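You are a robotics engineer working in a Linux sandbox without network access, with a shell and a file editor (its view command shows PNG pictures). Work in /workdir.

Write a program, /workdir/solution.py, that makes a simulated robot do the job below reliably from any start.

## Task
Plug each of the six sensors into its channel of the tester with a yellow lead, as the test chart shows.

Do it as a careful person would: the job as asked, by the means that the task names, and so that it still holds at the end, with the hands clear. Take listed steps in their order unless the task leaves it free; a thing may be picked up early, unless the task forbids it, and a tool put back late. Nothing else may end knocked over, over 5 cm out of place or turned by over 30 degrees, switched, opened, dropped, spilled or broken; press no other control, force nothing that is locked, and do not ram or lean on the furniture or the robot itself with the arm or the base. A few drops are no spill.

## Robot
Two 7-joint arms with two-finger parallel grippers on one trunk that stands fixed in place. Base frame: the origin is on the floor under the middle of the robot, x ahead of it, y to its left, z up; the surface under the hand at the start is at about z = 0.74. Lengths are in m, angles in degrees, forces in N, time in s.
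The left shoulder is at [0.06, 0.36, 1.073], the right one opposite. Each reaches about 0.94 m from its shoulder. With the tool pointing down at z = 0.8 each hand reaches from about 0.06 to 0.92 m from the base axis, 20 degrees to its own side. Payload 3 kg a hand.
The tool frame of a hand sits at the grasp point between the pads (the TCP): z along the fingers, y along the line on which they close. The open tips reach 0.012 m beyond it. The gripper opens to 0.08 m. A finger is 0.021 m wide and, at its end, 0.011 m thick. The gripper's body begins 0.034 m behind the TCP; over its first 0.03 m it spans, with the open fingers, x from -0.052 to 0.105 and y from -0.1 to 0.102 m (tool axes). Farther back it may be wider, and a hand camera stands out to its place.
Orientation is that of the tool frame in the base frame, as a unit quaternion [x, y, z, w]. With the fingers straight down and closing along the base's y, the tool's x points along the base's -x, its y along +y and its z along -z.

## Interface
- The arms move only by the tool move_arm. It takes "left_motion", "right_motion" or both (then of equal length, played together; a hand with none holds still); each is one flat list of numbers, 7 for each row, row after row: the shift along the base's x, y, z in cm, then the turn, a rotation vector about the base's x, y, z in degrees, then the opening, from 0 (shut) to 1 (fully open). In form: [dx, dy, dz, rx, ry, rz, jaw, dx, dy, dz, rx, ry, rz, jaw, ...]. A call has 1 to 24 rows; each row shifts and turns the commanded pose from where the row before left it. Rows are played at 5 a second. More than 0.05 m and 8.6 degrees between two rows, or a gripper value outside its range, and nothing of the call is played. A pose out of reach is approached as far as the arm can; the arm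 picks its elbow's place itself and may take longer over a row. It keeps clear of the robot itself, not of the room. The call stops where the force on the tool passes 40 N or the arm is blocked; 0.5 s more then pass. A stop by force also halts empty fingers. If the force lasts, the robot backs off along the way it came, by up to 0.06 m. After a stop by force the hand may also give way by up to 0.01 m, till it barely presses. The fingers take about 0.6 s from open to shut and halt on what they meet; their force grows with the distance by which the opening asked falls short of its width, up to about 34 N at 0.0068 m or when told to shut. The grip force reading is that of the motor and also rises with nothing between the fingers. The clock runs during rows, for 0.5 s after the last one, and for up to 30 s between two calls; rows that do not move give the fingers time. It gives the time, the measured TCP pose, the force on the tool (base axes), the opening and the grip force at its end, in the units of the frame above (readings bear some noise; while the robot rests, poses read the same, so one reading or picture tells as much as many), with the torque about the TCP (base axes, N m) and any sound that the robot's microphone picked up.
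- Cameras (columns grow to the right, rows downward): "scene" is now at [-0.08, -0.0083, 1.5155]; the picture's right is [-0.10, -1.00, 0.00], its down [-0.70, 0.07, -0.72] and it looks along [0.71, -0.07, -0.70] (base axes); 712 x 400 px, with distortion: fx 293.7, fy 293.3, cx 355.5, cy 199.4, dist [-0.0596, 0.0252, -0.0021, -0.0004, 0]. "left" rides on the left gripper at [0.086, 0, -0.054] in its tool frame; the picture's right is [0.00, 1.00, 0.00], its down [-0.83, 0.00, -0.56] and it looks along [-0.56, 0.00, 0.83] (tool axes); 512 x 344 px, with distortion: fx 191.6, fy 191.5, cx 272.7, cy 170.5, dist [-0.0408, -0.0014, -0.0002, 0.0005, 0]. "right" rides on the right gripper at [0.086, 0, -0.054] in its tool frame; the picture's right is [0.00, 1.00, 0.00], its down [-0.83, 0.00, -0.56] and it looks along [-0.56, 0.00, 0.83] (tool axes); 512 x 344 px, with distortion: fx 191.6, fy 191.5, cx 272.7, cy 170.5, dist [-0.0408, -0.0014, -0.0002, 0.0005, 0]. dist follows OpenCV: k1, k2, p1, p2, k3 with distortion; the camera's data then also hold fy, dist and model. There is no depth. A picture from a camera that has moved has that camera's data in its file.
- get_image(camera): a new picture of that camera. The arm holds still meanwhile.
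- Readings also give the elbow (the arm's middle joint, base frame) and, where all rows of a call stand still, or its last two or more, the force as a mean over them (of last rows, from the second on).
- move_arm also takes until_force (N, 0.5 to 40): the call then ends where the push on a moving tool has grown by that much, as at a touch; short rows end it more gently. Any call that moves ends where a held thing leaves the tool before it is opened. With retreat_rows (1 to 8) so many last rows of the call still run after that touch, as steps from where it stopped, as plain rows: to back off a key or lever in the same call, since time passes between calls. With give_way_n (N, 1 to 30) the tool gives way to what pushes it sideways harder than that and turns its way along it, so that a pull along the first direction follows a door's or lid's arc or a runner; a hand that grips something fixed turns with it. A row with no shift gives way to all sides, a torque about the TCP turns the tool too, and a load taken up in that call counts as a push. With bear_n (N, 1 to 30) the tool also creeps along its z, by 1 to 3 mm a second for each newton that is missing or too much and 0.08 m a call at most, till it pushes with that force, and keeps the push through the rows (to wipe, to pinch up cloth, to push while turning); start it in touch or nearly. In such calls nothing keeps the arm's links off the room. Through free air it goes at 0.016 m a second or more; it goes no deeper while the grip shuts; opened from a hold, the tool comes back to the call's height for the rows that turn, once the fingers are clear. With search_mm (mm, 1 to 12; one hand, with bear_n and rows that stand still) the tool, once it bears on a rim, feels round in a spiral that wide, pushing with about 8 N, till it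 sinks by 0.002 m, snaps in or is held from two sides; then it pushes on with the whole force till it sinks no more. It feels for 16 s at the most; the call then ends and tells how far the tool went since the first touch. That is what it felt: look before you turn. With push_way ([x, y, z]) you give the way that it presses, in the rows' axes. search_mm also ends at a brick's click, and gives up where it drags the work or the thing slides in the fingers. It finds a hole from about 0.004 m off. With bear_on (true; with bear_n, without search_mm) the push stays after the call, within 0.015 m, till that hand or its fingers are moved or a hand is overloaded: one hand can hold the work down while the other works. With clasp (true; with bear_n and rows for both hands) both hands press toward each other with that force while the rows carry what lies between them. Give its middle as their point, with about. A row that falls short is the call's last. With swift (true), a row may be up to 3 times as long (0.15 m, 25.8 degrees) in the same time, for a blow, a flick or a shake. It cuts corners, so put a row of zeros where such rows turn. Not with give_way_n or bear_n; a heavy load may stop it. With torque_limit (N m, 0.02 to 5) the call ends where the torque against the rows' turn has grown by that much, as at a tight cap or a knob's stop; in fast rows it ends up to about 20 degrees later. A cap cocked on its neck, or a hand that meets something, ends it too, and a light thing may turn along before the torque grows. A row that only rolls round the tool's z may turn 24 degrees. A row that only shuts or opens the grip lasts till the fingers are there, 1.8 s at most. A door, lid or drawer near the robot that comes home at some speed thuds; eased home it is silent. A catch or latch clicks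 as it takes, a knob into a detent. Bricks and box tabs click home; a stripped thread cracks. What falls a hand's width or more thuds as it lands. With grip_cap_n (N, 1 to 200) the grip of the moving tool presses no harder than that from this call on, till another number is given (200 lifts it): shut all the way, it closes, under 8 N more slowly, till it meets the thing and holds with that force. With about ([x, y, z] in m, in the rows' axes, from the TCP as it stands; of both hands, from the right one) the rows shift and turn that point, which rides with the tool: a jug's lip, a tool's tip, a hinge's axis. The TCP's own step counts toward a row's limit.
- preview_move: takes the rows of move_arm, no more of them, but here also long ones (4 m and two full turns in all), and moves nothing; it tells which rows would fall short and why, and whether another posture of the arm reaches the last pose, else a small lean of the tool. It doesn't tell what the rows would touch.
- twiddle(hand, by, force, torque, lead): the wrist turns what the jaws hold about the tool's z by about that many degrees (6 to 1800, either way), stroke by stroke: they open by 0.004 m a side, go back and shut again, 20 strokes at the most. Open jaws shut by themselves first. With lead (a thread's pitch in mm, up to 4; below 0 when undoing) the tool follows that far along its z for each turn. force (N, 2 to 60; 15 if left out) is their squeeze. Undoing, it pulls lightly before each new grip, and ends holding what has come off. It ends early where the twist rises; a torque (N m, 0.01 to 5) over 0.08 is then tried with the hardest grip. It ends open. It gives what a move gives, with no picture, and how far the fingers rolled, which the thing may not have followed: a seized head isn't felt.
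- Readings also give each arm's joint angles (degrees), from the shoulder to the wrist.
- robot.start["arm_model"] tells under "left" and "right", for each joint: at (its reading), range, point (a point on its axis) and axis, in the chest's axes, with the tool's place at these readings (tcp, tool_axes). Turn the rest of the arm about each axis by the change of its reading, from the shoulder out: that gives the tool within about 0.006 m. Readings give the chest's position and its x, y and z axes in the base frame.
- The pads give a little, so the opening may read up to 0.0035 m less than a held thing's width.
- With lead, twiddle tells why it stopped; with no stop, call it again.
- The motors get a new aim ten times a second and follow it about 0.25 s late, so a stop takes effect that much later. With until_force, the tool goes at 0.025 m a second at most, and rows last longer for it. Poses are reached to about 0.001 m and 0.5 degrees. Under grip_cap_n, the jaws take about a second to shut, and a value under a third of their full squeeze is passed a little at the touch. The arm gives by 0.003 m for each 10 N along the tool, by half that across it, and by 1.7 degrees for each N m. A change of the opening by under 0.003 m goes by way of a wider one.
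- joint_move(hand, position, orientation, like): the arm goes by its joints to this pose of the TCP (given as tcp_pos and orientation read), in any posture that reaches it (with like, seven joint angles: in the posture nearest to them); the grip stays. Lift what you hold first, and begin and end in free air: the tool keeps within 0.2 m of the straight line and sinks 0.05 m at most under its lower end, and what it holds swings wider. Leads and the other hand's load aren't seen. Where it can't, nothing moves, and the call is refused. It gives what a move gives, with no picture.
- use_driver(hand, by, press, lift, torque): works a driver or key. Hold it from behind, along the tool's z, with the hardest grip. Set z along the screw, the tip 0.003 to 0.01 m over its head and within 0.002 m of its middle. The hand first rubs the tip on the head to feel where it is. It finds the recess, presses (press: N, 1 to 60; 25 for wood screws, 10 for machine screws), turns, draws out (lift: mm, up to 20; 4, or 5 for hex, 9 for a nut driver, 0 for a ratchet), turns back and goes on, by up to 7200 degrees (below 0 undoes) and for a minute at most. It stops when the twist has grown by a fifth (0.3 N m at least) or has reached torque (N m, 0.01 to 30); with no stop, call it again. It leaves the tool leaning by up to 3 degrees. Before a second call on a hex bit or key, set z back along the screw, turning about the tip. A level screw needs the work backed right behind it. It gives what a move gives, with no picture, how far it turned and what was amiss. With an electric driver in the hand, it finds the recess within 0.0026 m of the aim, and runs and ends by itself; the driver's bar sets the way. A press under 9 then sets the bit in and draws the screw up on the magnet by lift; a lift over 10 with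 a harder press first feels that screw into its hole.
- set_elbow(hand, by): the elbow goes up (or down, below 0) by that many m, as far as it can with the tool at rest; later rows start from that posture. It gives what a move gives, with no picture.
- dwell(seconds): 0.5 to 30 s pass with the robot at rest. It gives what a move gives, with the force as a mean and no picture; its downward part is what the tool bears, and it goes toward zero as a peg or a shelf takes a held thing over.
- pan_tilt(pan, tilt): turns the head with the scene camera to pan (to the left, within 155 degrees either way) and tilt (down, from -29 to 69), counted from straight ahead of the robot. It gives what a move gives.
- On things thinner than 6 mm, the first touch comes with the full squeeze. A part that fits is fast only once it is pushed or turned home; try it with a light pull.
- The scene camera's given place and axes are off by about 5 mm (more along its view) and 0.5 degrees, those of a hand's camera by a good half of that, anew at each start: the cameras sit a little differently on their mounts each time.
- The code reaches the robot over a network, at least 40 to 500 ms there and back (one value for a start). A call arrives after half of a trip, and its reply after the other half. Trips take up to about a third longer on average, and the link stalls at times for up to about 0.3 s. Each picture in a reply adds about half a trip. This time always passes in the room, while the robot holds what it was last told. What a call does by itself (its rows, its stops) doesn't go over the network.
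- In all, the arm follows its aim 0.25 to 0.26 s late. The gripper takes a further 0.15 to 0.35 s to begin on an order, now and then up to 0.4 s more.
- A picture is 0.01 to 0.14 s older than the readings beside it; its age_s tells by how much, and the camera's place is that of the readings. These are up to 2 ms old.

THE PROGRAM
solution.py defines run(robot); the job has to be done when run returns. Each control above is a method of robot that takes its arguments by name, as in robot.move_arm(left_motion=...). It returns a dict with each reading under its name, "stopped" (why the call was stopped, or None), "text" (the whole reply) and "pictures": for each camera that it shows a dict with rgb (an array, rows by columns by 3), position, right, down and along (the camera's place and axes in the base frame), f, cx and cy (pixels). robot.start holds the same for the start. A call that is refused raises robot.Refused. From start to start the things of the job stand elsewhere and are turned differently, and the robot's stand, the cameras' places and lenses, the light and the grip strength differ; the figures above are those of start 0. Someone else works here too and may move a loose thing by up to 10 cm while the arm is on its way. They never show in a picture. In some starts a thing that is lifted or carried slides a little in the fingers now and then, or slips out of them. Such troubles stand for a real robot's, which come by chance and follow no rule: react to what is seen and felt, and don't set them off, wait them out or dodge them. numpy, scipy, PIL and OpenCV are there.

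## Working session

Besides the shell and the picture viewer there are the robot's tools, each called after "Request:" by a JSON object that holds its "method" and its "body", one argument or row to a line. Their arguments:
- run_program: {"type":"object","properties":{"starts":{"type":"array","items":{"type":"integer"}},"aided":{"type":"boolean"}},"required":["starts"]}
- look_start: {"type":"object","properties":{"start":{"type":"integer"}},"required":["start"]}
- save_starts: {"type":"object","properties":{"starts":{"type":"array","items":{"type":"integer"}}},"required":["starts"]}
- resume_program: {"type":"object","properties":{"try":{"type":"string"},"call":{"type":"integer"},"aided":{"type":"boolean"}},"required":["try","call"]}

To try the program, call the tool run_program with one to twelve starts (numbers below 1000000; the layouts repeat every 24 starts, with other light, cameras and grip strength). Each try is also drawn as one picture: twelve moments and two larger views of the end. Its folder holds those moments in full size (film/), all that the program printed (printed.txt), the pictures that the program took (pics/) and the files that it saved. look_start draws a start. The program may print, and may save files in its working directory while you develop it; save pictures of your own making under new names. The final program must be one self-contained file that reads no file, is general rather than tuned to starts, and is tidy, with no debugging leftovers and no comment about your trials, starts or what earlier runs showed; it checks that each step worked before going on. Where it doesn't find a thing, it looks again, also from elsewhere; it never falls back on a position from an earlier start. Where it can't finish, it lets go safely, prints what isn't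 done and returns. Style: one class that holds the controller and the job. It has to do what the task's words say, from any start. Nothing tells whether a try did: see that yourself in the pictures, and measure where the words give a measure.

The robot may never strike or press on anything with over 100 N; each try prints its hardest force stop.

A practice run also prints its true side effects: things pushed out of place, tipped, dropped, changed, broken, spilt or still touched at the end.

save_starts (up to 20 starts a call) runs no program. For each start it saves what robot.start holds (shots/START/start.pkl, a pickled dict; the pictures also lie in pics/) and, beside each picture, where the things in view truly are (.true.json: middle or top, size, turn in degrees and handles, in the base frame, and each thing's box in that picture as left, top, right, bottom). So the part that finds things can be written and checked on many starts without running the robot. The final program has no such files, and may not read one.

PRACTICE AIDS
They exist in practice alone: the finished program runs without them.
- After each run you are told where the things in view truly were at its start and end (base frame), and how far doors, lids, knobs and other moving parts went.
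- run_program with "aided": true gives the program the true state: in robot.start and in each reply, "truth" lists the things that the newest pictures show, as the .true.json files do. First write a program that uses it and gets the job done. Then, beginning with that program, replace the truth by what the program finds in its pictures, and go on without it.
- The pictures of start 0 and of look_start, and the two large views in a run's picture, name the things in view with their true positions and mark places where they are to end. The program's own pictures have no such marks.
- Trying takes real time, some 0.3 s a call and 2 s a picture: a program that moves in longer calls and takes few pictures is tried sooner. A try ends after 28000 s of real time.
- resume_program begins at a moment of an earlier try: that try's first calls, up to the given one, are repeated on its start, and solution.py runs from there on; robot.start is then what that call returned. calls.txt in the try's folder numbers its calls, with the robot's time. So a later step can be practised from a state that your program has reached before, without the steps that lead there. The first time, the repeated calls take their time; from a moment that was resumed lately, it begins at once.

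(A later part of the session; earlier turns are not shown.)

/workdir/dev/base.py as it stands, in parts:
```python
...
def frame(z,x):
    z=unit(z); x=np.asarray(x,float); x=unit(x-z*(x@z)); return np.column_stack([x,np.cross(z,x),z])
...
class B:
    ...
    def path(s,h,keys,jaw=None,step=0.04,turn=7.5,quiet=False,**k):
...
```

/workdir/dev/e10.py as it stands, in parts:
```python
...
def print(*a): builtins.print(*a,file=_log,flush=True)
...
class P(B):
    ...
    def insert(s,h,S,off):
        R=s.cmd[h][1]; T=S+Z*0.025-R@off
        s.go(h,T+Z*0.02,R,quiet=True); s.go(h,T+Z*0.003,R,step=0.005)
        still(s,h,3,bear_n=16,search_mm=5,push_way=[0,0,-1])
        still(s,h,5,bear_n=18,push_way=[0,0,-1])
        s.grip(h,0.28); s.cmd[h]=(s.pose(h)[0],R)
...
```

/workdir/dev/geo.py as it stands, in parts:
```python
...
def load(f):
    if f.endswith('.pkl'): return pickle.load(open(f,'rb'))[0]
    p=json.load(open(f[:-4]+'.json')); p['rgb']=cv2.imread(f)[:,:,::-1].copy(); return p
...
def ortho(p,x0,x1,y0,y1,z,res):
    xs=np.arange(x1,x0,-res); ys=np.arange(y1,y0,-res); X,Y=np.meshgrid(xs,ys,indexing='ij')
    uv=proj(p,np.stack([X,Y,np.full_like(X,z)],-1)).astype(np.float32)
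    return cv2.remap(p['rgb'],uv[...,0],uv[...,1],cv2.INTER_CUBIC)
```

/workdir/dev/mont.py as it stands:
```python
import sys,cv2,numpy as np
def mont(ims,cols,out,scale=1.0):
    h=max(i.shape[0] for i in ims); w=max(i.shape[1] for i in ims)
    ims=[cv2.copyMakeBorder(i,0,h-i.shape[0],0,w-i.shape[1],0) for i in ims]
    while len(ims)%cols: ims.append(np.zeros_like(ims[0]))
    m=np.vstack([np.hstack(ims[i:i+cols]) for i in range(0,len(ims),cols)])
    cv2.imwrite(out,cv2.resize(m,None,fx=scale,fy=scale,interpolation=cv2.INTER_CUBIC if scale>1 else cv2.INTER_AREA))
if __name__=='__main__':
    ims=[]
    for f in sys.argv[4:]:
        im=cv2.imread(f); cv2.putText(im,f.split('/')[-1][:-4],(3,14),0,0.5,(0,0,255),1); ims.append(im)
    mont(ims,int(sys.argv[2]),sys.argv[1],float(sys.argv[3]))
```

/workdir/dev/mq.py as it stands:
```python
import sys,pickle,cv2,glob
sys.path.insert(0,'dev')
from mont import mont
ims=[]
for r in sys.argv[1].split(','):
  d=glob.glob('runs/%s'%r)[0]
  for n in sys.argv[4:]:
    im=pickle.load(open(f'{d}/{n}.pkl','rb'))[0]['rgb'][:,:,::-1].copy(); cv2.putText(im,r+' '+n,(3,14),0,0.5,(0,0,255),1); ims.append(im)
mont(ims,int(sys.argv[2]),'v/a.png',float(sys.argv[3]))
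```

View /workdir/v/a.png

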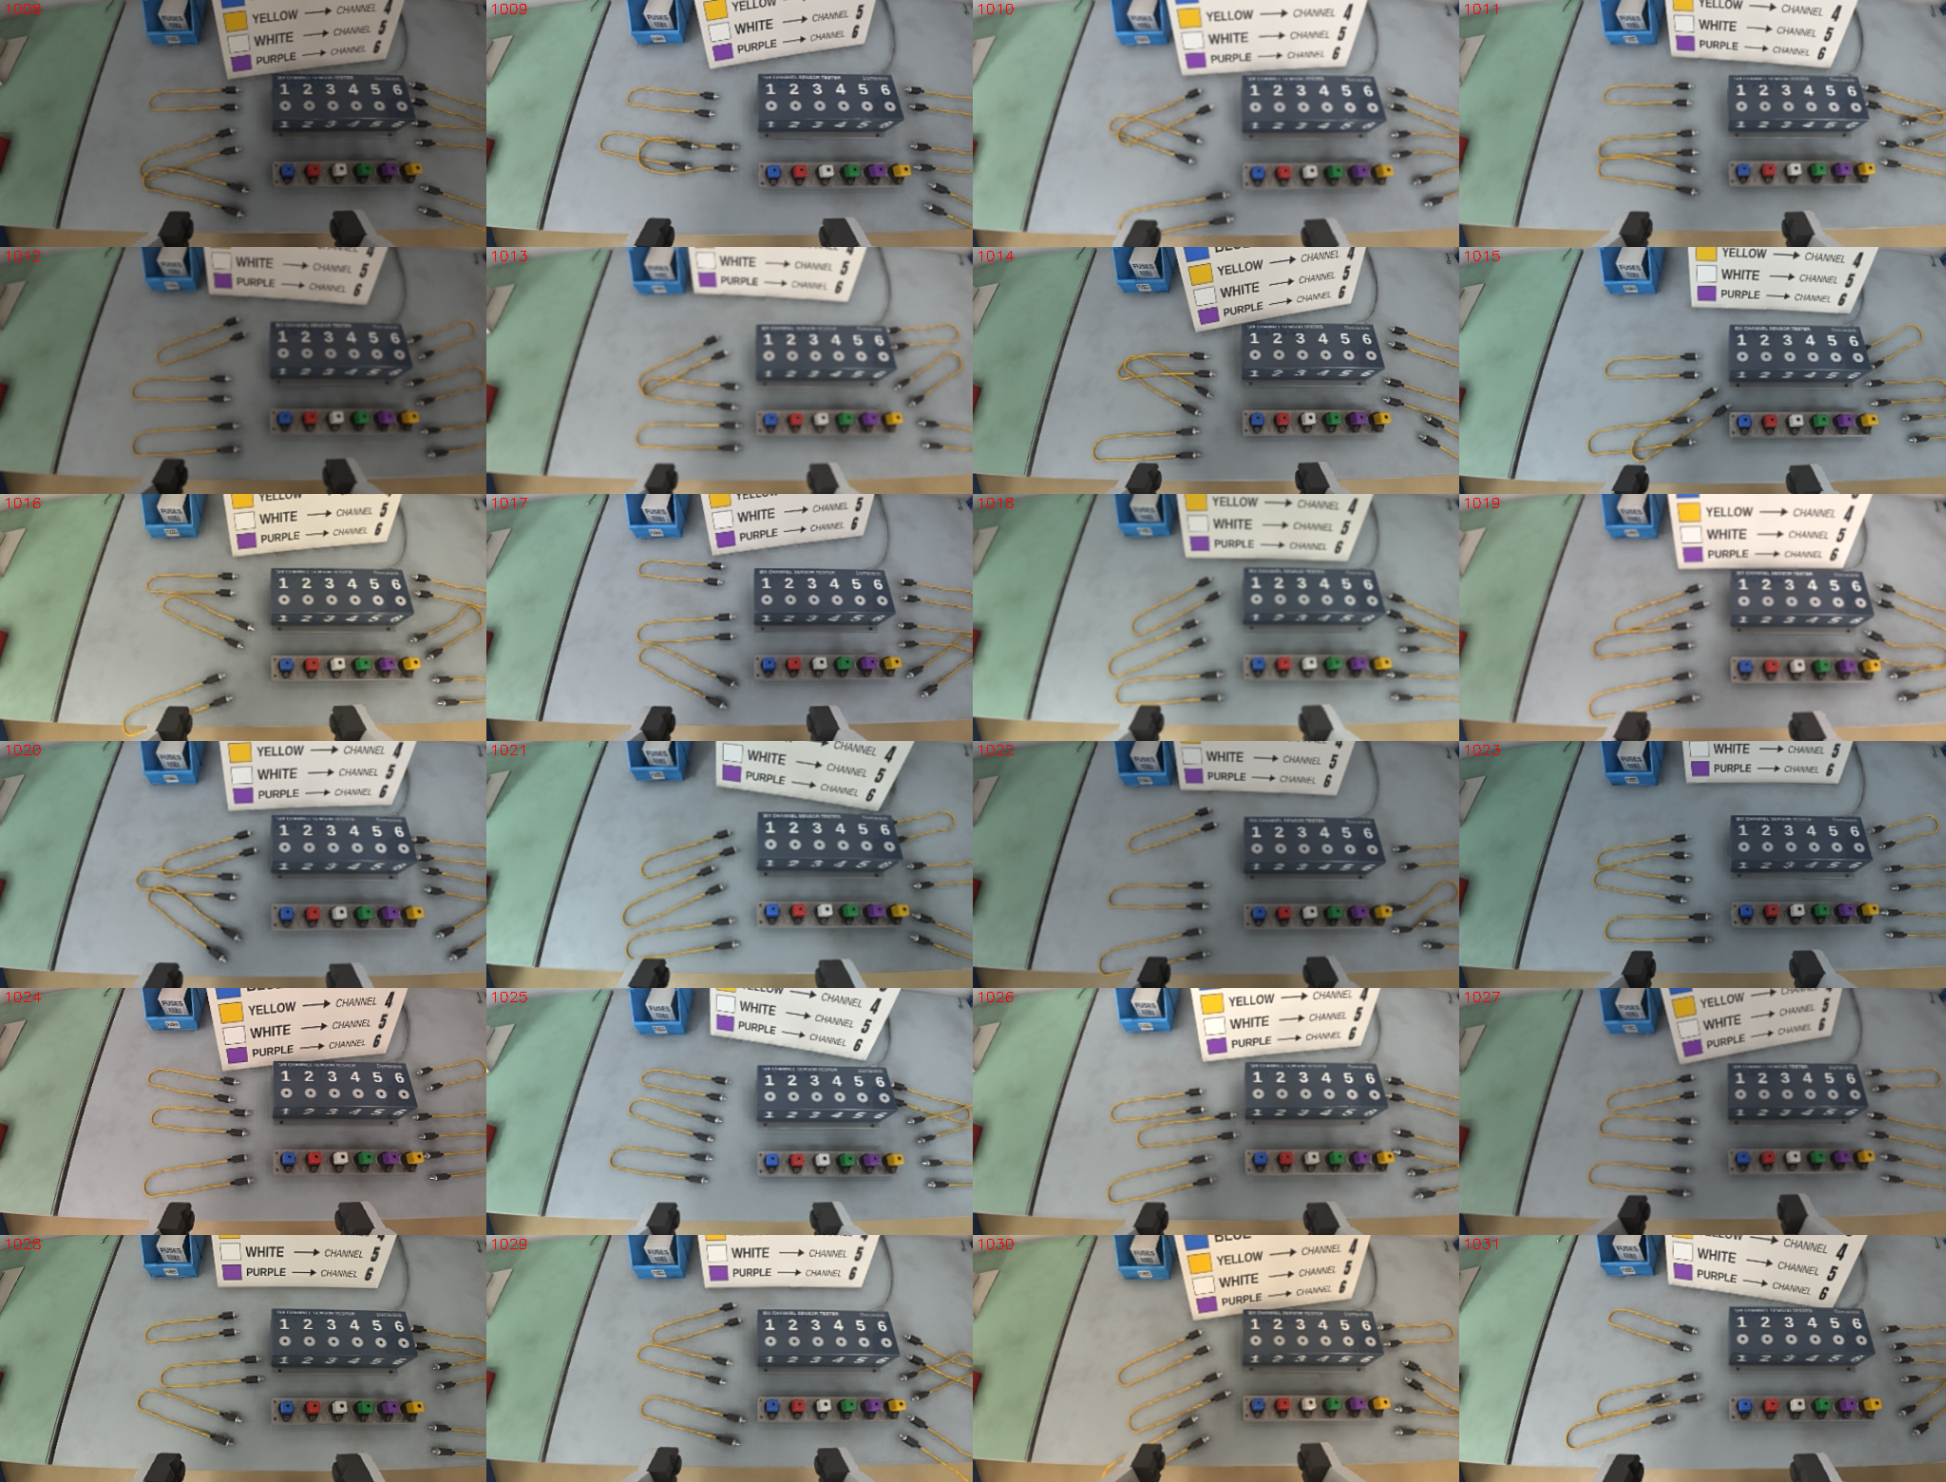

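```bash
cd /workdir; ls runs/014_start24 | tr '\n' ' '; grep VARIANT runs/014*/printed.txt; python3 dev/mq.py 014_start24,014_start120 4 0.95 0b 0c 0e 1b 1c 1e 4b 4c
```

```text
0a.pkl 0b.pkl 0c.pkl 0e.pkl 0g.pkl 0h.pkl 0i.pkl 1a.pkl 1b.pkl 1c.pkl 1e.pkl 1g.pkl 1h.pkl 1i.pkl 2a.pkl 2b.pkl 2c.pkl 2e.pkl 2g.pkl 2h.pkl 2i.pkl 3a.pkl 3b.pkl 3c.pkl 3e.pkl 3g.pkl 3h.pkl 3i.pkl 4a.pkl 4b.pkl 4c.pkl 4e.pkl 4g.pkl 4h.pkl 4i.pkl 5a.pkl 5b.pkl 5c.pkl 5e.pkl 5g.pkl 5h.pkl 5i.pkl calls.txt film film.png pics printed.txt solution.py runs/014_start120/printed.txt:VARIANT (1, -270)
runs/014_start144/printed.txt:VARIANT (1, -270)
runs/014_start24/printed.txt:VARIANT (0, -90)
runs/014_start48/printed.txt:VARIANT (1, -90)
runs/014_start72/printed.txt:VARIANT (0, -180)
runs/014_start96/printed.txt:VARIANT (1, -180)
```

View /workdir/v/a.png

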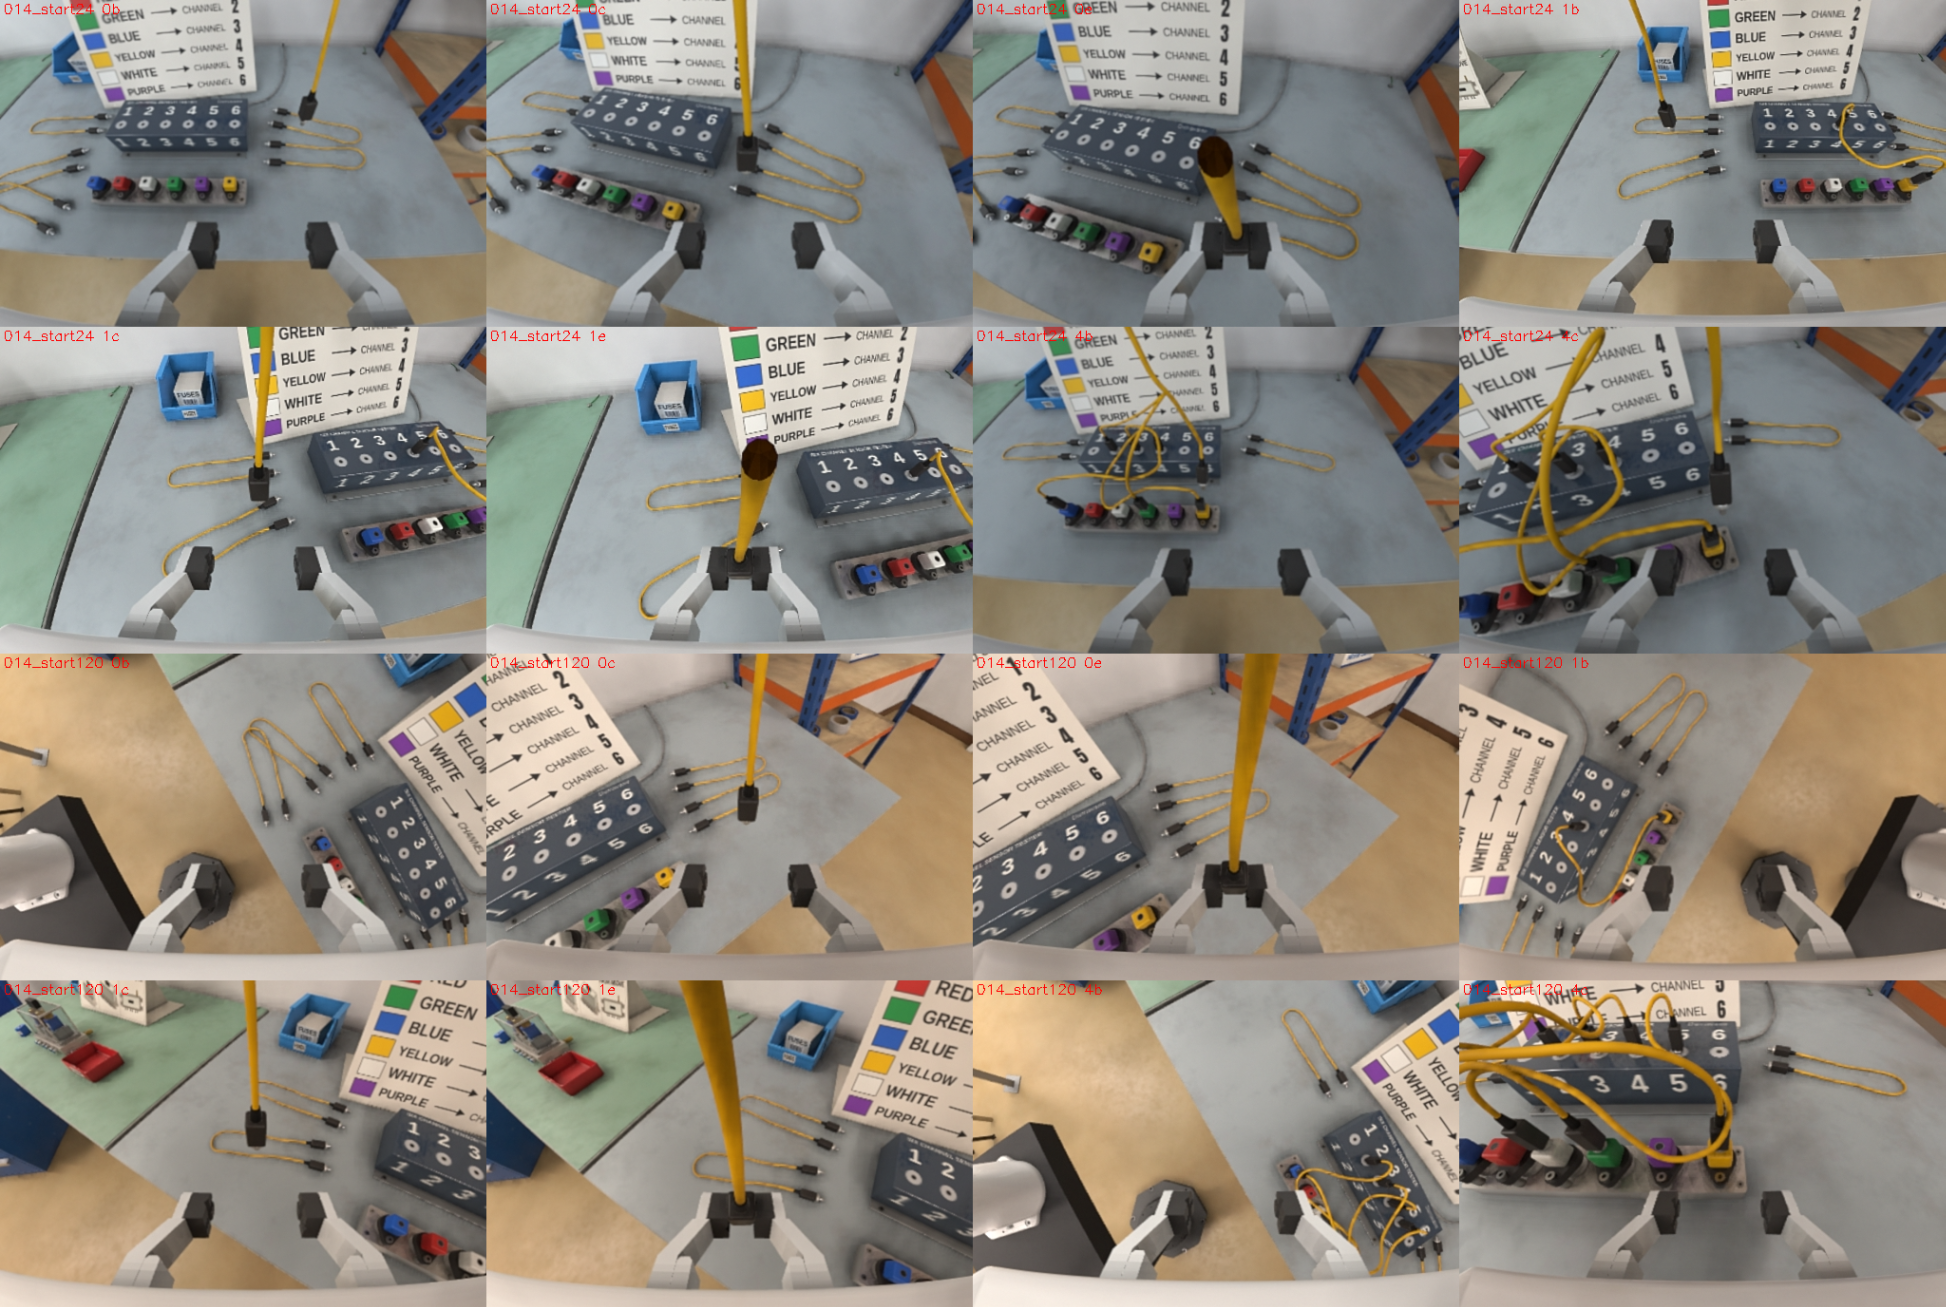

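```bash
cd /workdir; python3 - <<'E'
import sys,glob,pickle,cv2,json
sys.path.insert(0,'dev')
from mont import mont
from geo import *
ims=[]
for d in ['runs/016_start1008','runs/016_start1018']:
  for n in ['farl','frontr','sidel','topr']:
    p=load(f'{d}/{n}.pkl'); ims.append(ortho(p,0.62,0.83,-0.19,0.13,0.801,0.0005)[:,:,::-1].copy())
mont(ims,3,'v/a.png',1.0)
for s in (0,1,10):
    t=json.load(open(glob.glob(f'shots/{s}/pics/*scene.true.json')[0])) if glob.glob(f'shots/{s}/pics/*scene.true.json') else None
    if s==0: print(type(t), [ (x['name'],x.get('centre')) for x in (t if isinstance(t,list) else t['things'])])
E
ls shots/0 shots/0/pics
```

```text
<class 'dict'> [('test lead', [0.631, 0.305, 0.745]), ('test plug', [0.576, 0.197, 0.747]), ('test plug', [0.623, 0.188, 0.747]), ('test lead', [0.691, 0.323, 0.743]), ('test plug', [0.705, 0.205, 0.747]), ('test plug', [0.748, 0.218, 0.747]), ('test lead', [0.838, 0.327, 0.743]), ('test plug', [0.813, 0.21, 0.747]), ('test plug', [0.861, 0.209, 0.747]), ('test lead', [0.556, -0.323, 0.743]), ('test plug', [0.569, -0.205, 0.747]), ('test plug', [0.615, -0.22, 0.747]), ('test lead', [0.739, -0.351, 0.743]), ('test plug', [0.721, -0.233, 0.747]), ('test plug', [0.769, -0.235, 0.747]), ('test lead', [0.818, -0.364, 0.743])]
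shots/0:
pics
start.pkl

shots/0/pics:
000_left.json
000_left.png
000_left.true.json
000_right.json
000_right.png
000_right.true.json
000_scene.json
000_scene.png
000_scene.true.json
```

View /workdir/v/a.png

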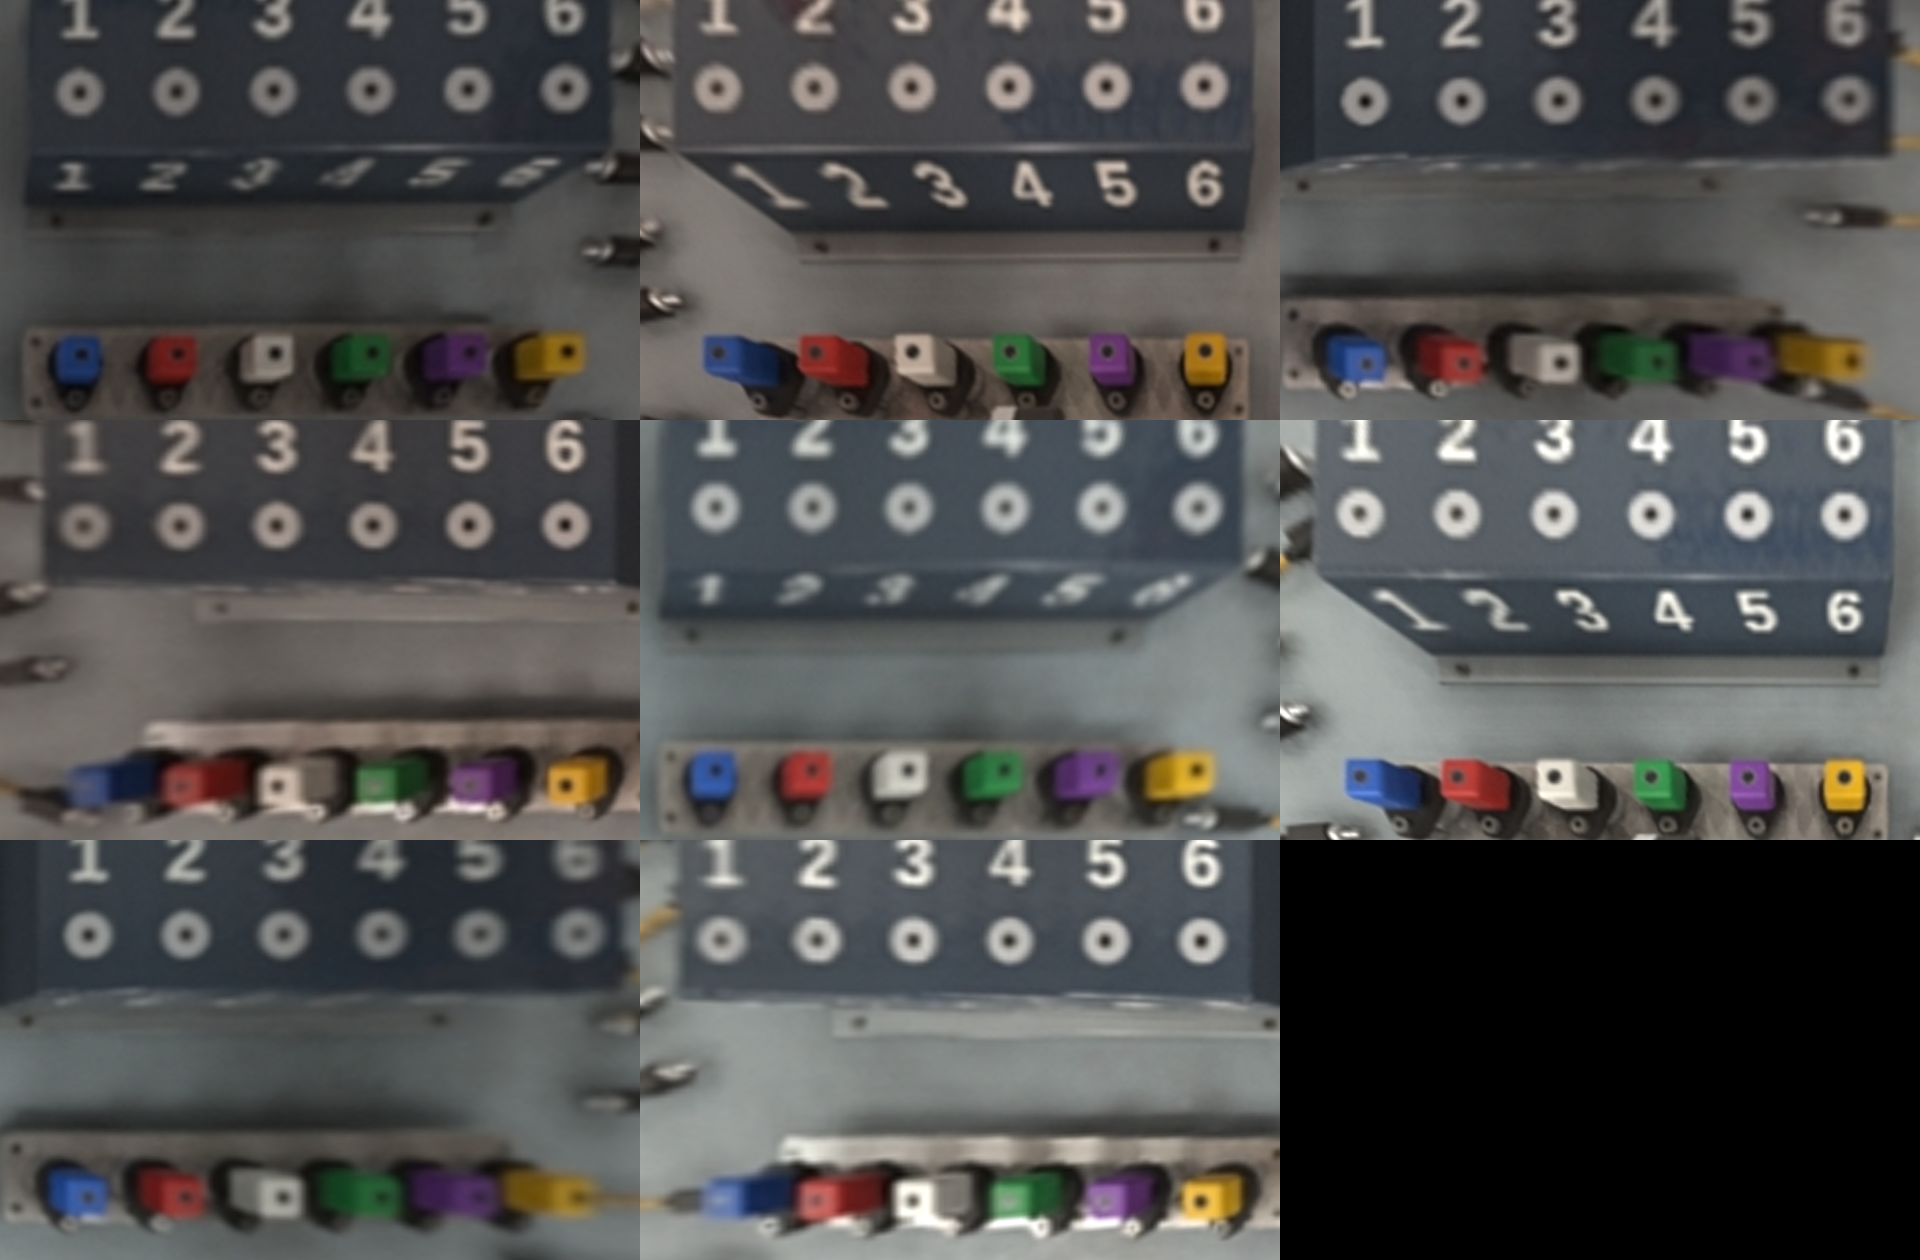

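```bash
mkdir -p /workdir/dev/p; cd /workdir; cat > dev/p/00_head.py <<'E'
"""Wires six sensors to the channels of a tester, as the test chart shows.

For each lead one hand lifts a plug off the table, the other hand takes the plug that then hangs
below it, and the two plug their ends into the channel and the sensor.
"""
import cv2
import numpy as np
from scipy import ndimage
from scipy.optimize import least_squares, linear_sum_assignment, minimize
from scipy.spatial.transform import Rotation

HANDS = ("left", "right")
OTHER = {"left": "right", "right": "left"}
SIDE = {"left": 1, "right": -1}
X, Y, Z = np.eye(3)

# Sizes of the parts (m).
TABLE = 0.74
SOCKET_HEIGHT = 0.061
PITCH = 0.048
PLUG_HALF = 0.025
BODY_HALF = np.array([0.0065, 0.0065, 0.013])
LEAD_LENGTH = 0.39

HUES = {"red": 0, "yellow": 44, "green": 135, "blue": 220, "purple": 280}


def unit(v):
    v = np.asarray(v, float)
    return v / np.linalg.norm(v, axis=-1, keepdims=True)


def turn(axis, degrees):
    return Rotation.from_rotvec(np.asarray(axis, float) * degrees, degrees=True).as_matrix()


def heading(degrees):
    return turn(Z, degrees)[:, 0]


def bearing(v):
    return np.degrees(np.arctan2(v[1], v[0]))


def wrap(degrees, period=360):
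    return (degrees + period / 2) % period - period / 2


def to_pixels(view, points):
    """Columns and rows at which a view shows points of the base frame."""
    c = (np.asarray(points, float) - view["place"]) @ view["axes"]
    depth = np.maximum(c[..., 2], 1e-3)
    x, y = c[..., 0] / depth, c[..., 1] / depth
    k1, k2, p1, p2, k3 = view["dist"]
    r = np.minimum(x * x + y * y, 4.0)
    gain = 1 + r * (k1 + r * (k2 + r * k3))
    u = view["f"] * (x * gain + 2 * p1 * x * y + p2 * (r + 2 * x * x)) + view["cx"]
    v = view["fy"] * (y * gain + p1 * (r + 2 * y * y) + 2 * p2 * x * y) + view["cy"]
    return np.stack([u, v], -1)


def to_rays(view, pixels):
    matrix = np.array([[view["f"], 0, view["cx"]], [0, view["fy"], view["cy"]], [0, 0, 1]])
    flat = cv2.undistortPointsIter(np.asarray(pixels, float).reshape(-1, 1, 2), matrix, np.asarray(view["dist"], float),
                                   None, None, (3, 30, 1e-9)).reshape(-1, 2)
    return unit(np.c_[flat, np.ones(len(flat))] @ view["axes"].T)


def sample(view, image, points, outside=0.0):
    """Values of an image of this view at points of the base frame."""
    pixels = to_pixels(view, points).astype(np.float32)
    shape = pixels.shape[:-1]
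    pixels = pixels.reshape(-1, 2)
    count = len(pixels)
    pixels = np.resize(pixels, (-(-count // 512), 512, 2))
    values = cv2.remap(image, pixels, None, cv2.INTER_LINEAR, borderValue=(outside,) * 3)
    return values.reshape(-1, *image.shape[2:])[:count].reshape(*shape, *image.shape[2:])


def grid(middle, half_rows, half_columns, step, down=-X, right=-Y):
    """Points of a plane, laid out as a picture; level planes have ahead at the top."""
    rows, columns = (np.arange(-round(h / step), round(h / step) + 1) * step for h in (half_rows, half_columns))
    return np.asarray(middle) + rows[:, None, None] * down + columns[None, :, None] * right


def match(image, template):
    pad = template.shape[0] // 2
    image = cv2.copyMakeBorder(image.astype(np.float32), pad, pad, pad, pad, cv2.BORDER_REPLICATE)
    return cv2.matchTemplate(image, template.astype(np.float32), cv2.TM_CCOEFF_NORMED)


def peaks(score, spacing, floor):
    rows, columns = np.nonzero((score == ndimage.maximum_filter(score, spacing)) & (score > floor))
    return sorted(zip(rows, columns), key=lambda at: -score[at])


def colour_name(rgb):
    hue, saturation, _ = cv2.cvtColor(np.float32([[rgb]]), cv2.COLOR_RGB2HSV)[0, 0]
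    return "white" if saturation < 0.3 else min(HUES, key=lambda name: abs(wrap(hue - HUES[name])))


E
cat > dev/p/20_sockets.py <<'E'
    # ---- Sockets

    @staticmethod
    def socket_template(kind, step):
        reach, hole, rim = (0.016, 0.0033, 0.012) if kind == "channel" else (0.0065, 0.0038, 1.0)
        radius = np.linalg.norm(grid([0, 0, 0], reach, reach, step), axis=-1)
        return cv2.GaussianBlur(np.float32((radius > hole) & (radius < rim)), None, 0.0012 / step)

    def socket_score(self, view, kind, points, step):
        patch = sample(view, view["rgb"], points)
        return match(patch.mean(-1) if kind == "channel" else patch.max(-1), self.socket_template(kind, step)), patch

    def find_sockets(self, view):
        """The tester's six rings and the row of sensors before them, each from left to right."""
        step = 0.0015
        points = grid([0.72, 0, TABLE + SOCKET_HEIGHT], 0.27, 0.36, step)
        score, patch = self.socket_score(view, "channel", points, step)
        rings = np.array([points[at] for at in peaks(score, 15, 0.7)[:12]]).reshape(-1, 3)
        steps = np.arange(6)[:, None] / 5
        rows = [a + steps * (b - a) for a in rings for b in rings
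                if a[1] > b[1] and abs(np.linalg.norm(b - a) / (5 * PITCH) - 1) < 0.1]
        rows = [row for row in rows if np.linalg.norm(row[:, None] - rings, axis=-1).min(1).max() < 0.004]
        if not rows:
            return None
        channels = rows[0]
        along = unit(channels[5] - channels[0])
        front = np.cross(along, Z)
        score, patch = self.socket_score(view, "sensor", grid(channels.mean(0) + 0.14 * front, 0.09, 0.18, step, front, along), step)
        score = ndimage.maximum_filter(score, 3) + 3 * ndimage.uniform_filter(np.ptp(patch, axis=-1), 9) / patch.mean()
        pitch = np.linalg.norm(channels[5] - channels[0]) / 5 / step
        comb = sum(ndimage.shift(score, (0, -(k - 2.5) * pitch), order=1) for k in range(6))
        row, column = np.unravel_index(comb.argmax(), comb.shape)
        shift = (0.05 + row * step) * front + (column * step - 0.18) * along
        return np.vstack([channels, channels + shift]) if comb.max() > 6 else None

    def sight_socket(self, view, index, reach):
        """The pixel at which a view shows this socket, if it does so clearly."""
        kind = "channel" if index < 6 else "sensor"
        sight = self.sockets[index] - view["place"]
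        if np.linalg.norm(sight) > (0.4 if kind == "channel" else 0.3) or unit(sight)[2] > -0.6:
            return None
        step = 0.0004
        points = grid(self.sockets[index], 0.016 + reach, 0.016 + reach, step)
        score, _ = self.socket_score(view, kind, points, step)
        score[np.linalg.norm(points - self.sockets[index], axis=-1) > reach] = 0
        if score.max() < (0.85 if kind == "channel" else 0.7):
            return None
        weight = np.maximum(score - 0.95 * score.max(), 0)
        return to_pixels(view, np.tensordot(weight, points, 2) / weight.sum())

    def adjust(self, views):
        """Fits the sockets and the seats of both hand cameras to all views together."""
        for reach in (0.008, 0.003):
            sights = [(view, {k: self.sight_socket(view, k, reach) for k in range(12)}) for view in views]
            sights = [(view, {k: pixel for k, pixel in seen.items() if pixel is not None}) for view, seen in sights]
            sights = [(view, list(seen), np.array(list(seen.values()))) for view, seen in sights if seen]
            guess = self.sockets

            def misfit(x):
                self.seat = dict(zip(HANDS, x[:12].reshape(2, 6)))
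                self.sockets = guess + x[12:].reshape(12, 3) / 1000
                errors = [(to_pixels(self.placed(view), self.sockets[seen]) - pixels).ravel() / 0.25 for view, seen, pixels in sights]
                bends = [np.diff(row, 2, axis=0).ravel() / 0.0004 for row in (self.sockets[:6], self.sockets[6:])]
                return np.concatenate(errors + bends + [x[:12] / np.tile([2, 2, 2, 0.3, 0.3, 0.3], 2), x[12:] / 20])

            start = np.r_[self.seat["left"], self.seat["right"], np.zeros(36)]
            errors = misfit(least_squares(misfit, start, loss="soft_l1", f_scale=2).x)
        counts = np.bincount([k for _, seen, _ in sights for k in seen], minlength=12)
        self.note("adjust", counts, np.median(np.abs(errors)), np.abs(errors).max(), self.seat, self.sockets[[0, 5, 6, 11]])
        return counts.min() >= 2 and np.median(np.abs(errors)) < 1.5

    def read_sensors(self, views):
        """The colours of the sensors, from left to right."""
        rim = 0.0072 * np.array([heading(a) for a in range(0, 360, 20)])
        colours = []
        for view in views:
            white = np.median(sample(view, view["rgb"], self.sockets[:6, None] + rim), (0, 1))
            colours.append(np.median(sample(view, view["rgb"], self.sockets[6:, None] + rim), 1) / white)
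        return [colour_name(rgb) for rgb in np.median(colours, 0)]

E
cat > dev/off.py <<'E'
import sys,glob,pickle,cv2,json,numpy as np,time
sys.path.insert(0,'/workdir/dev')
from mont import mont
np.set_printoptions(precision=4, suppress=True, linewidth=170)
def build(parts,extra=''):
    src=open('/workdir/dev/p/00_head.py').read()+'''
class J:
    def note(self,*a):
        if self.verbose: print(*a)
    def __init__(self):
        self.verbose=True
        self.seat={h:np.zeros(6) for h in HANDS}
'''+open('/workdir/dev/p/10_view.py').read()+''.join(open('/workdir/dev/p/'+p+'.py').read() for p in parts)+extra
    open('/tmp/offsrc.py','w').write(src)
    g={}; exec(compile(src,'/tmp/offsrc.py','exec'),g); return g
def loadv(j,f,hand=None):
    d=pickle.load(open(f,'rb')); p,l=d[:2]
    if hand is None: hand=min(('left','right'),key=lambda h:np.linalg.norm(np.array(l[h+'_tcp_pos'])-p['position']))
    v=j.make_view(hand,p); v['truth']=d[2] if len(d)>2 else None; v['last']=l
    return v
RUNS=sorted(glob.glob('/workdir/runs/01[67]_*'))
def calib(g,d,verbose=False):
    j=g['J'](); j.verbose=verbose
    V={n+h:loadv(j,f'{d}/{n}{h}.pkl') for n in ('side','top','far','front','chart') for h in 'lr'}
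    j.sockets=j.find_sockets(V['farl']); j.ok=j.adjust([v for k,v in V.items() if 'chart' not in k])
    for v in V.values(): j.placed(v)
    return j,V
E
cat > dev/p/10_view.py <<'E'
    # ---- Pictures

    def placed(self, view):
        """Sets a view's place and axes from its given ones and the camera's fitted seat (mm, degrees)."""
        seat = self.seat.get(view["camera"], np.zeros(6))
        given = np.column_stack([view["right"], view["down"], view["along"]])
        view["place"] = view["position"] + given @ seat[:3] / 1000
        view["axes"] = given @ turn(seat[3:], 1)
        return view

    def make_view(self, camera, picture):
        return self.placed({**picture, "camera": camera, "rgb": np.float32(picture["rgb"])})

E
cat > dev/t1.py <<'E'
from off import *
g=build(['20_sockets'])
for d in RUNS:
    t=time.time()
    j=g['J'](); j.verbose=False
    ok=[]
    for n in ('farl','farr','frontl','frontr','topl','sidel'):
        s=j.find_sockets(loadv(j,f'{d}/{n}.pkl')); ok.append(None if s is None else np.round((s[6]-s[0])[:2]*1000).astype(int).tolist())
    for h in ('left','right'):
        p=pickle.load(open(f'/workdir/shots/{int(d[-4:])%24}/start.pkl','rb'))['pictures'][h]
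        s=j.find_sockets(j.make_view(h,p)); ok.append(None if s is None else np.round((s[6]-s[0])[:2]*1000).astype(int).tolist())
    j,V=calib(g,d)
    print(d[-4:],ok,j.ok,''.join(c[0] for c in j.read_sensors([V[k] for k in('farl','farr','frontl','frontr')])),j.sockets[[0,5,6,11]].ravel(),round(time.time()-t,1))
calib(g,RUNS[0],True)
E
cd dev; python3 t1.py
```

```text
1008 [[-133, 1], [-132, -2], [-134, 1], [-134, -2], [-130, 2], [-131, 2], [-134, 3], [-131, 0]] True brwgpy [ 0.7801  0.0914  0.8027  0.781  -0.1492  0.8023  0.6498  0.0908  0.8026  0.6505 -0.1497  0.8026] 3.1
1009 [[-134, 1], [-133, -2], [-136, 1], [-132, -1], [-133, 2], [-132, 0], None, [-131, -1]] True brwgpy [ 0.781   0.0903  0.8029  0.7808 -0.1509  0.8024  0.6502  0.0904  0.8029  0.6498 -0.1509  0.8031] 2.9
1010 [[-134, 1], [-135, -1], [-134, 1], [-138, -2], [-132, 2], [-131, 2], [-132, 2], None] True brwgpy [ 0.7809  0.089   0.8027  0.7802 -0.1511  0.8028  0.6506  0.0894  0.8025  0.65   -0.1507  0.8026] 2.6
1011 [[-131, 2], [-133, -2], [-130, 2], [-133, -2], [-128, 2], [-128, 2], [-131, 2], [-131, -2]] False brwgpy [ 0.7807  0.0888  0.802   0.7793 -0.1511  0.8022  0.6506  0.0894  0.8016  0.6489 -0.1505  0.8023] 2.6
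1012 [[-131, 0], [-134, 0], [-133, 0], [-135, -2], [-131, 2], [-131, 2], [-131, 2], None] True brwgpy [ 0.7794  0.0887  0.8017  0.779  -0.1506  0.8021  0.6495  0.0888  0.8023  0.649  -0.1501  0.8026] 3.2
1013 [[-131, 1], [-133, -2], [-130, 1], [-134, -2], [-128, 2], [-127, 1], [-132, 2], [-131, 0]] False brwgpy [ 0.7805  0.0919  0.8027  0.7818 -0.1492  0.8022  0.6506  0.0917  0.8009  0.6508 -0.1498  0.8018] 2.9
1014 [[-133, 1], [-131, -2], [-133, 1], [-131, -2], [-130, 2], [-129, 2], None, [-130, -1]] True brwgpy [ 0.7791  0.0901  0.8021  0.7801 -0.1489  0.802   0.6499  0.0895  0.8013  0.6503 -0.1494  0.8021] 2.1
1015 [[-131, 2], [-132, -1], [-131, 0], [-133, 0], [-131, 2], [-129, 2], [-133, 3], [-131, -2]] True brwgpy [ 0.7806  0.0903  0.8026  0.7804 -0.1508  0.8024  0.6499  0.0903  0.8027  0.6495 -0.1506  0.8031] 2.7
1016 [[-133, 1], [-131, -2], None, [-133, -2], [-131, 1], [-131, 1], [-134, 2], [-131, -1]] True brwgpy [ 0.7787  0.0896  0.8021  0.7789 -0.1493  0.8022  0.6491  0.0893  0.8024  0.6492 -0.1493  0.8024] 2.4
1017 [[-131, 0], [-132, -2], [-131, 1], [-132, -1], [-128, 0], [-128, 2], None, [-131, -1]] True brwgpy [ 0.7795  0.0889  0.8019  0.7788 -0.1501  0.8019  0.6501  0.0892  0.8019  0.6491 -0.1496  0.802 ] 3.1
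1018 [[-133, 2], [-133, -2], [-134, 2], [-133, -2], [-128, 2], [-131, 3], [-132, 2], None] True brwgpy [ 0.7808  0.0908  0.8024  0.7809 -0.1502  0.8022  0.6504  0.0907  0.8019  0.6501 -0.1503  0.8024] 2.9
1019 [[-134, 2], [-134, -3], [-134, 2], [-135, -2], [-131, 2], [-131, 1], [-131, 2], [-133, 0]] True brwgpy [ 0.7801  0.0882  0.8024  0.7789 -0.151   0.8024  0.65    0.089   0.8031  0.649  -0.1504  0.8027] 2.4
1020 [[-135, 2], [-134, -2], [-135, 2], [-136, -2], [-134, 2], [-133, 2], [-131, 3], [-133, -2]] True brwgpy [ 0.7811  0.0908  0.8031  0.7816 -0.1507  0.8027  0.6504  0.0907  0.8028  0.6504 -0.1508  0.8029] 2.7
1021 [[-135, 2], [-134, -1], [-137, 2], [-134, -2], [-132, 2], [-134, 2], None, [-131, -1]] True brwgpy [ 0.7793  0.0911  0.8028  0.7806 -0.1491  0.8026  0.6489  0.0903  0.8024  0.65   -0.1497  0.8032] 2.8
1022 [[-131, 0], [-129, -1], [-131, 1], [-129, -1], [-128, 2], [-128, 2], [-131, 1], [-134, -1]] False brwgpy [ 0.7809  0.0898  0.8016  0.7799 -0.1503  0.8016  0.6507  0.0898  0.8015  0.6498 -0.1502  0.8015] 2.7
1023 [[-131, 2], [-133, -2], [-133, 2], [-132, -1], [-128, 2], [-129, 2], [-131, 2], [-129, -2]] True brwgpy [ 0.781   0.0905  0.8023  0.781  -0.1504  0.8018  0.6507  0.0904  0.8021  0.6504 -0.1504  0.802 ] 2.3
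1024 [[-134, 2], [-134, -2], [-136, 2], [-136, 0], [-131, 2], [-133, 2], [-133, 3], None] True brwgpy [ 0.781   0.0892  0.8031  0.7804 -0.1514  0.803   0.6506  0.0891  0.8028  0.6496 -0.1504  0.8041] 2.7
1025 [[-130, 0], [-132, -2], [-128, -1], [-132, -1], [-129, 2], [-126, 2], [-131, 2], [-134, -1]] False brwgpy [ 0.7811  0.0898  0.8025  0.7803 -0.1514  0.8024  0.6505  0.0901  0.8025  0.6495 -0.1509  0.8025] 2.9
1026 [[-133, 2], [-133, -2], [-133, 2], [-133, -2], [-129, 2], [-130, 2], [-134, 3], None] True brwgpy [ 0.7785  0.091   0.8019  0.7802 -0.1484  0.8016  0.6488  0.0901  0.802   0.65   -0.1492  0.8023] 2.7
1027 [[-131, 1], [-134, -1], [-130, 0], [-137, -1], None, [-128, 1], [-132, 2], [-129, -1]] True brwgpy [ 0.7812  0.0892  0.8026  0.7806 -0.1517  0.8026  0.651   0.0897  0.8025  0.6504 -0.1507  0.802 ] 3.2
1028 [[-135, 2], [-133, -2], [-137, 0], [-134, -1], [-134, 2], [-134, 2], [-132, 3], [-132, 0]] True brwgpy [ 0.7789  0.0897  0.8026  0.7792 -0.1497  0.8021  0.6493  0.0897  0.8028  0.6494 -0.1495  0.8022] 2.7
1029 [[-132, 2], [-133, 0], [-132, 2], [-131, 1], [-129, 2], [-129, 2], [-131, 2], [-133, 0]] True brwgpy [ 0.7804  0.0912  0.8025  0.7813 -0.1499  0.8023  0.6501  0.0907  0.8021  0.6507 -0.1502  0.8022] 2.7
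1030 [[-133, 1], [-134, -2], [-133, 1], [-134, -2], [-128, 0], [-130, 1], None, [-133, 0]] True brwgpy [ 0.78    0.0909  0.8017  0.7807 -0.1488  0.8018  0.6499  0.0903  0.8018  0.6506 -0.1494  0.802 ] 2.6
1031 [[-136, 1], [-131, -2], [-139, 1], [-131, -2], [-132, 1], [-136, 1], [-131, 2], [-132, 0]] True brwgpy [ 0.7797  0.0883  0.8022  0.7793 -0.1511  0.8021  0.6501  0.0885  0.8019  0.6494 -0.1504  0.8023] 3.1
adjust [4 4 5 5 4 4 2 2 2 2 2 2] 0.07692139811388188 1.5114632909140011 {'left': array([-0.2745,  2.5317, -0.0752,  0.0406, -0.164 ,  0.2032]), 'right': array([-2.2885,  3.0229, -0.3724, -0.0704, -0.1145,  0.0453])} [[ 0.7801  0.0914  0.8027]
 [ 0.781  -0.1492  0.8023]
 [ 0.6498  0.0908  0.8026]
 [ 0.6505 -0.1497  0.8026]]
```

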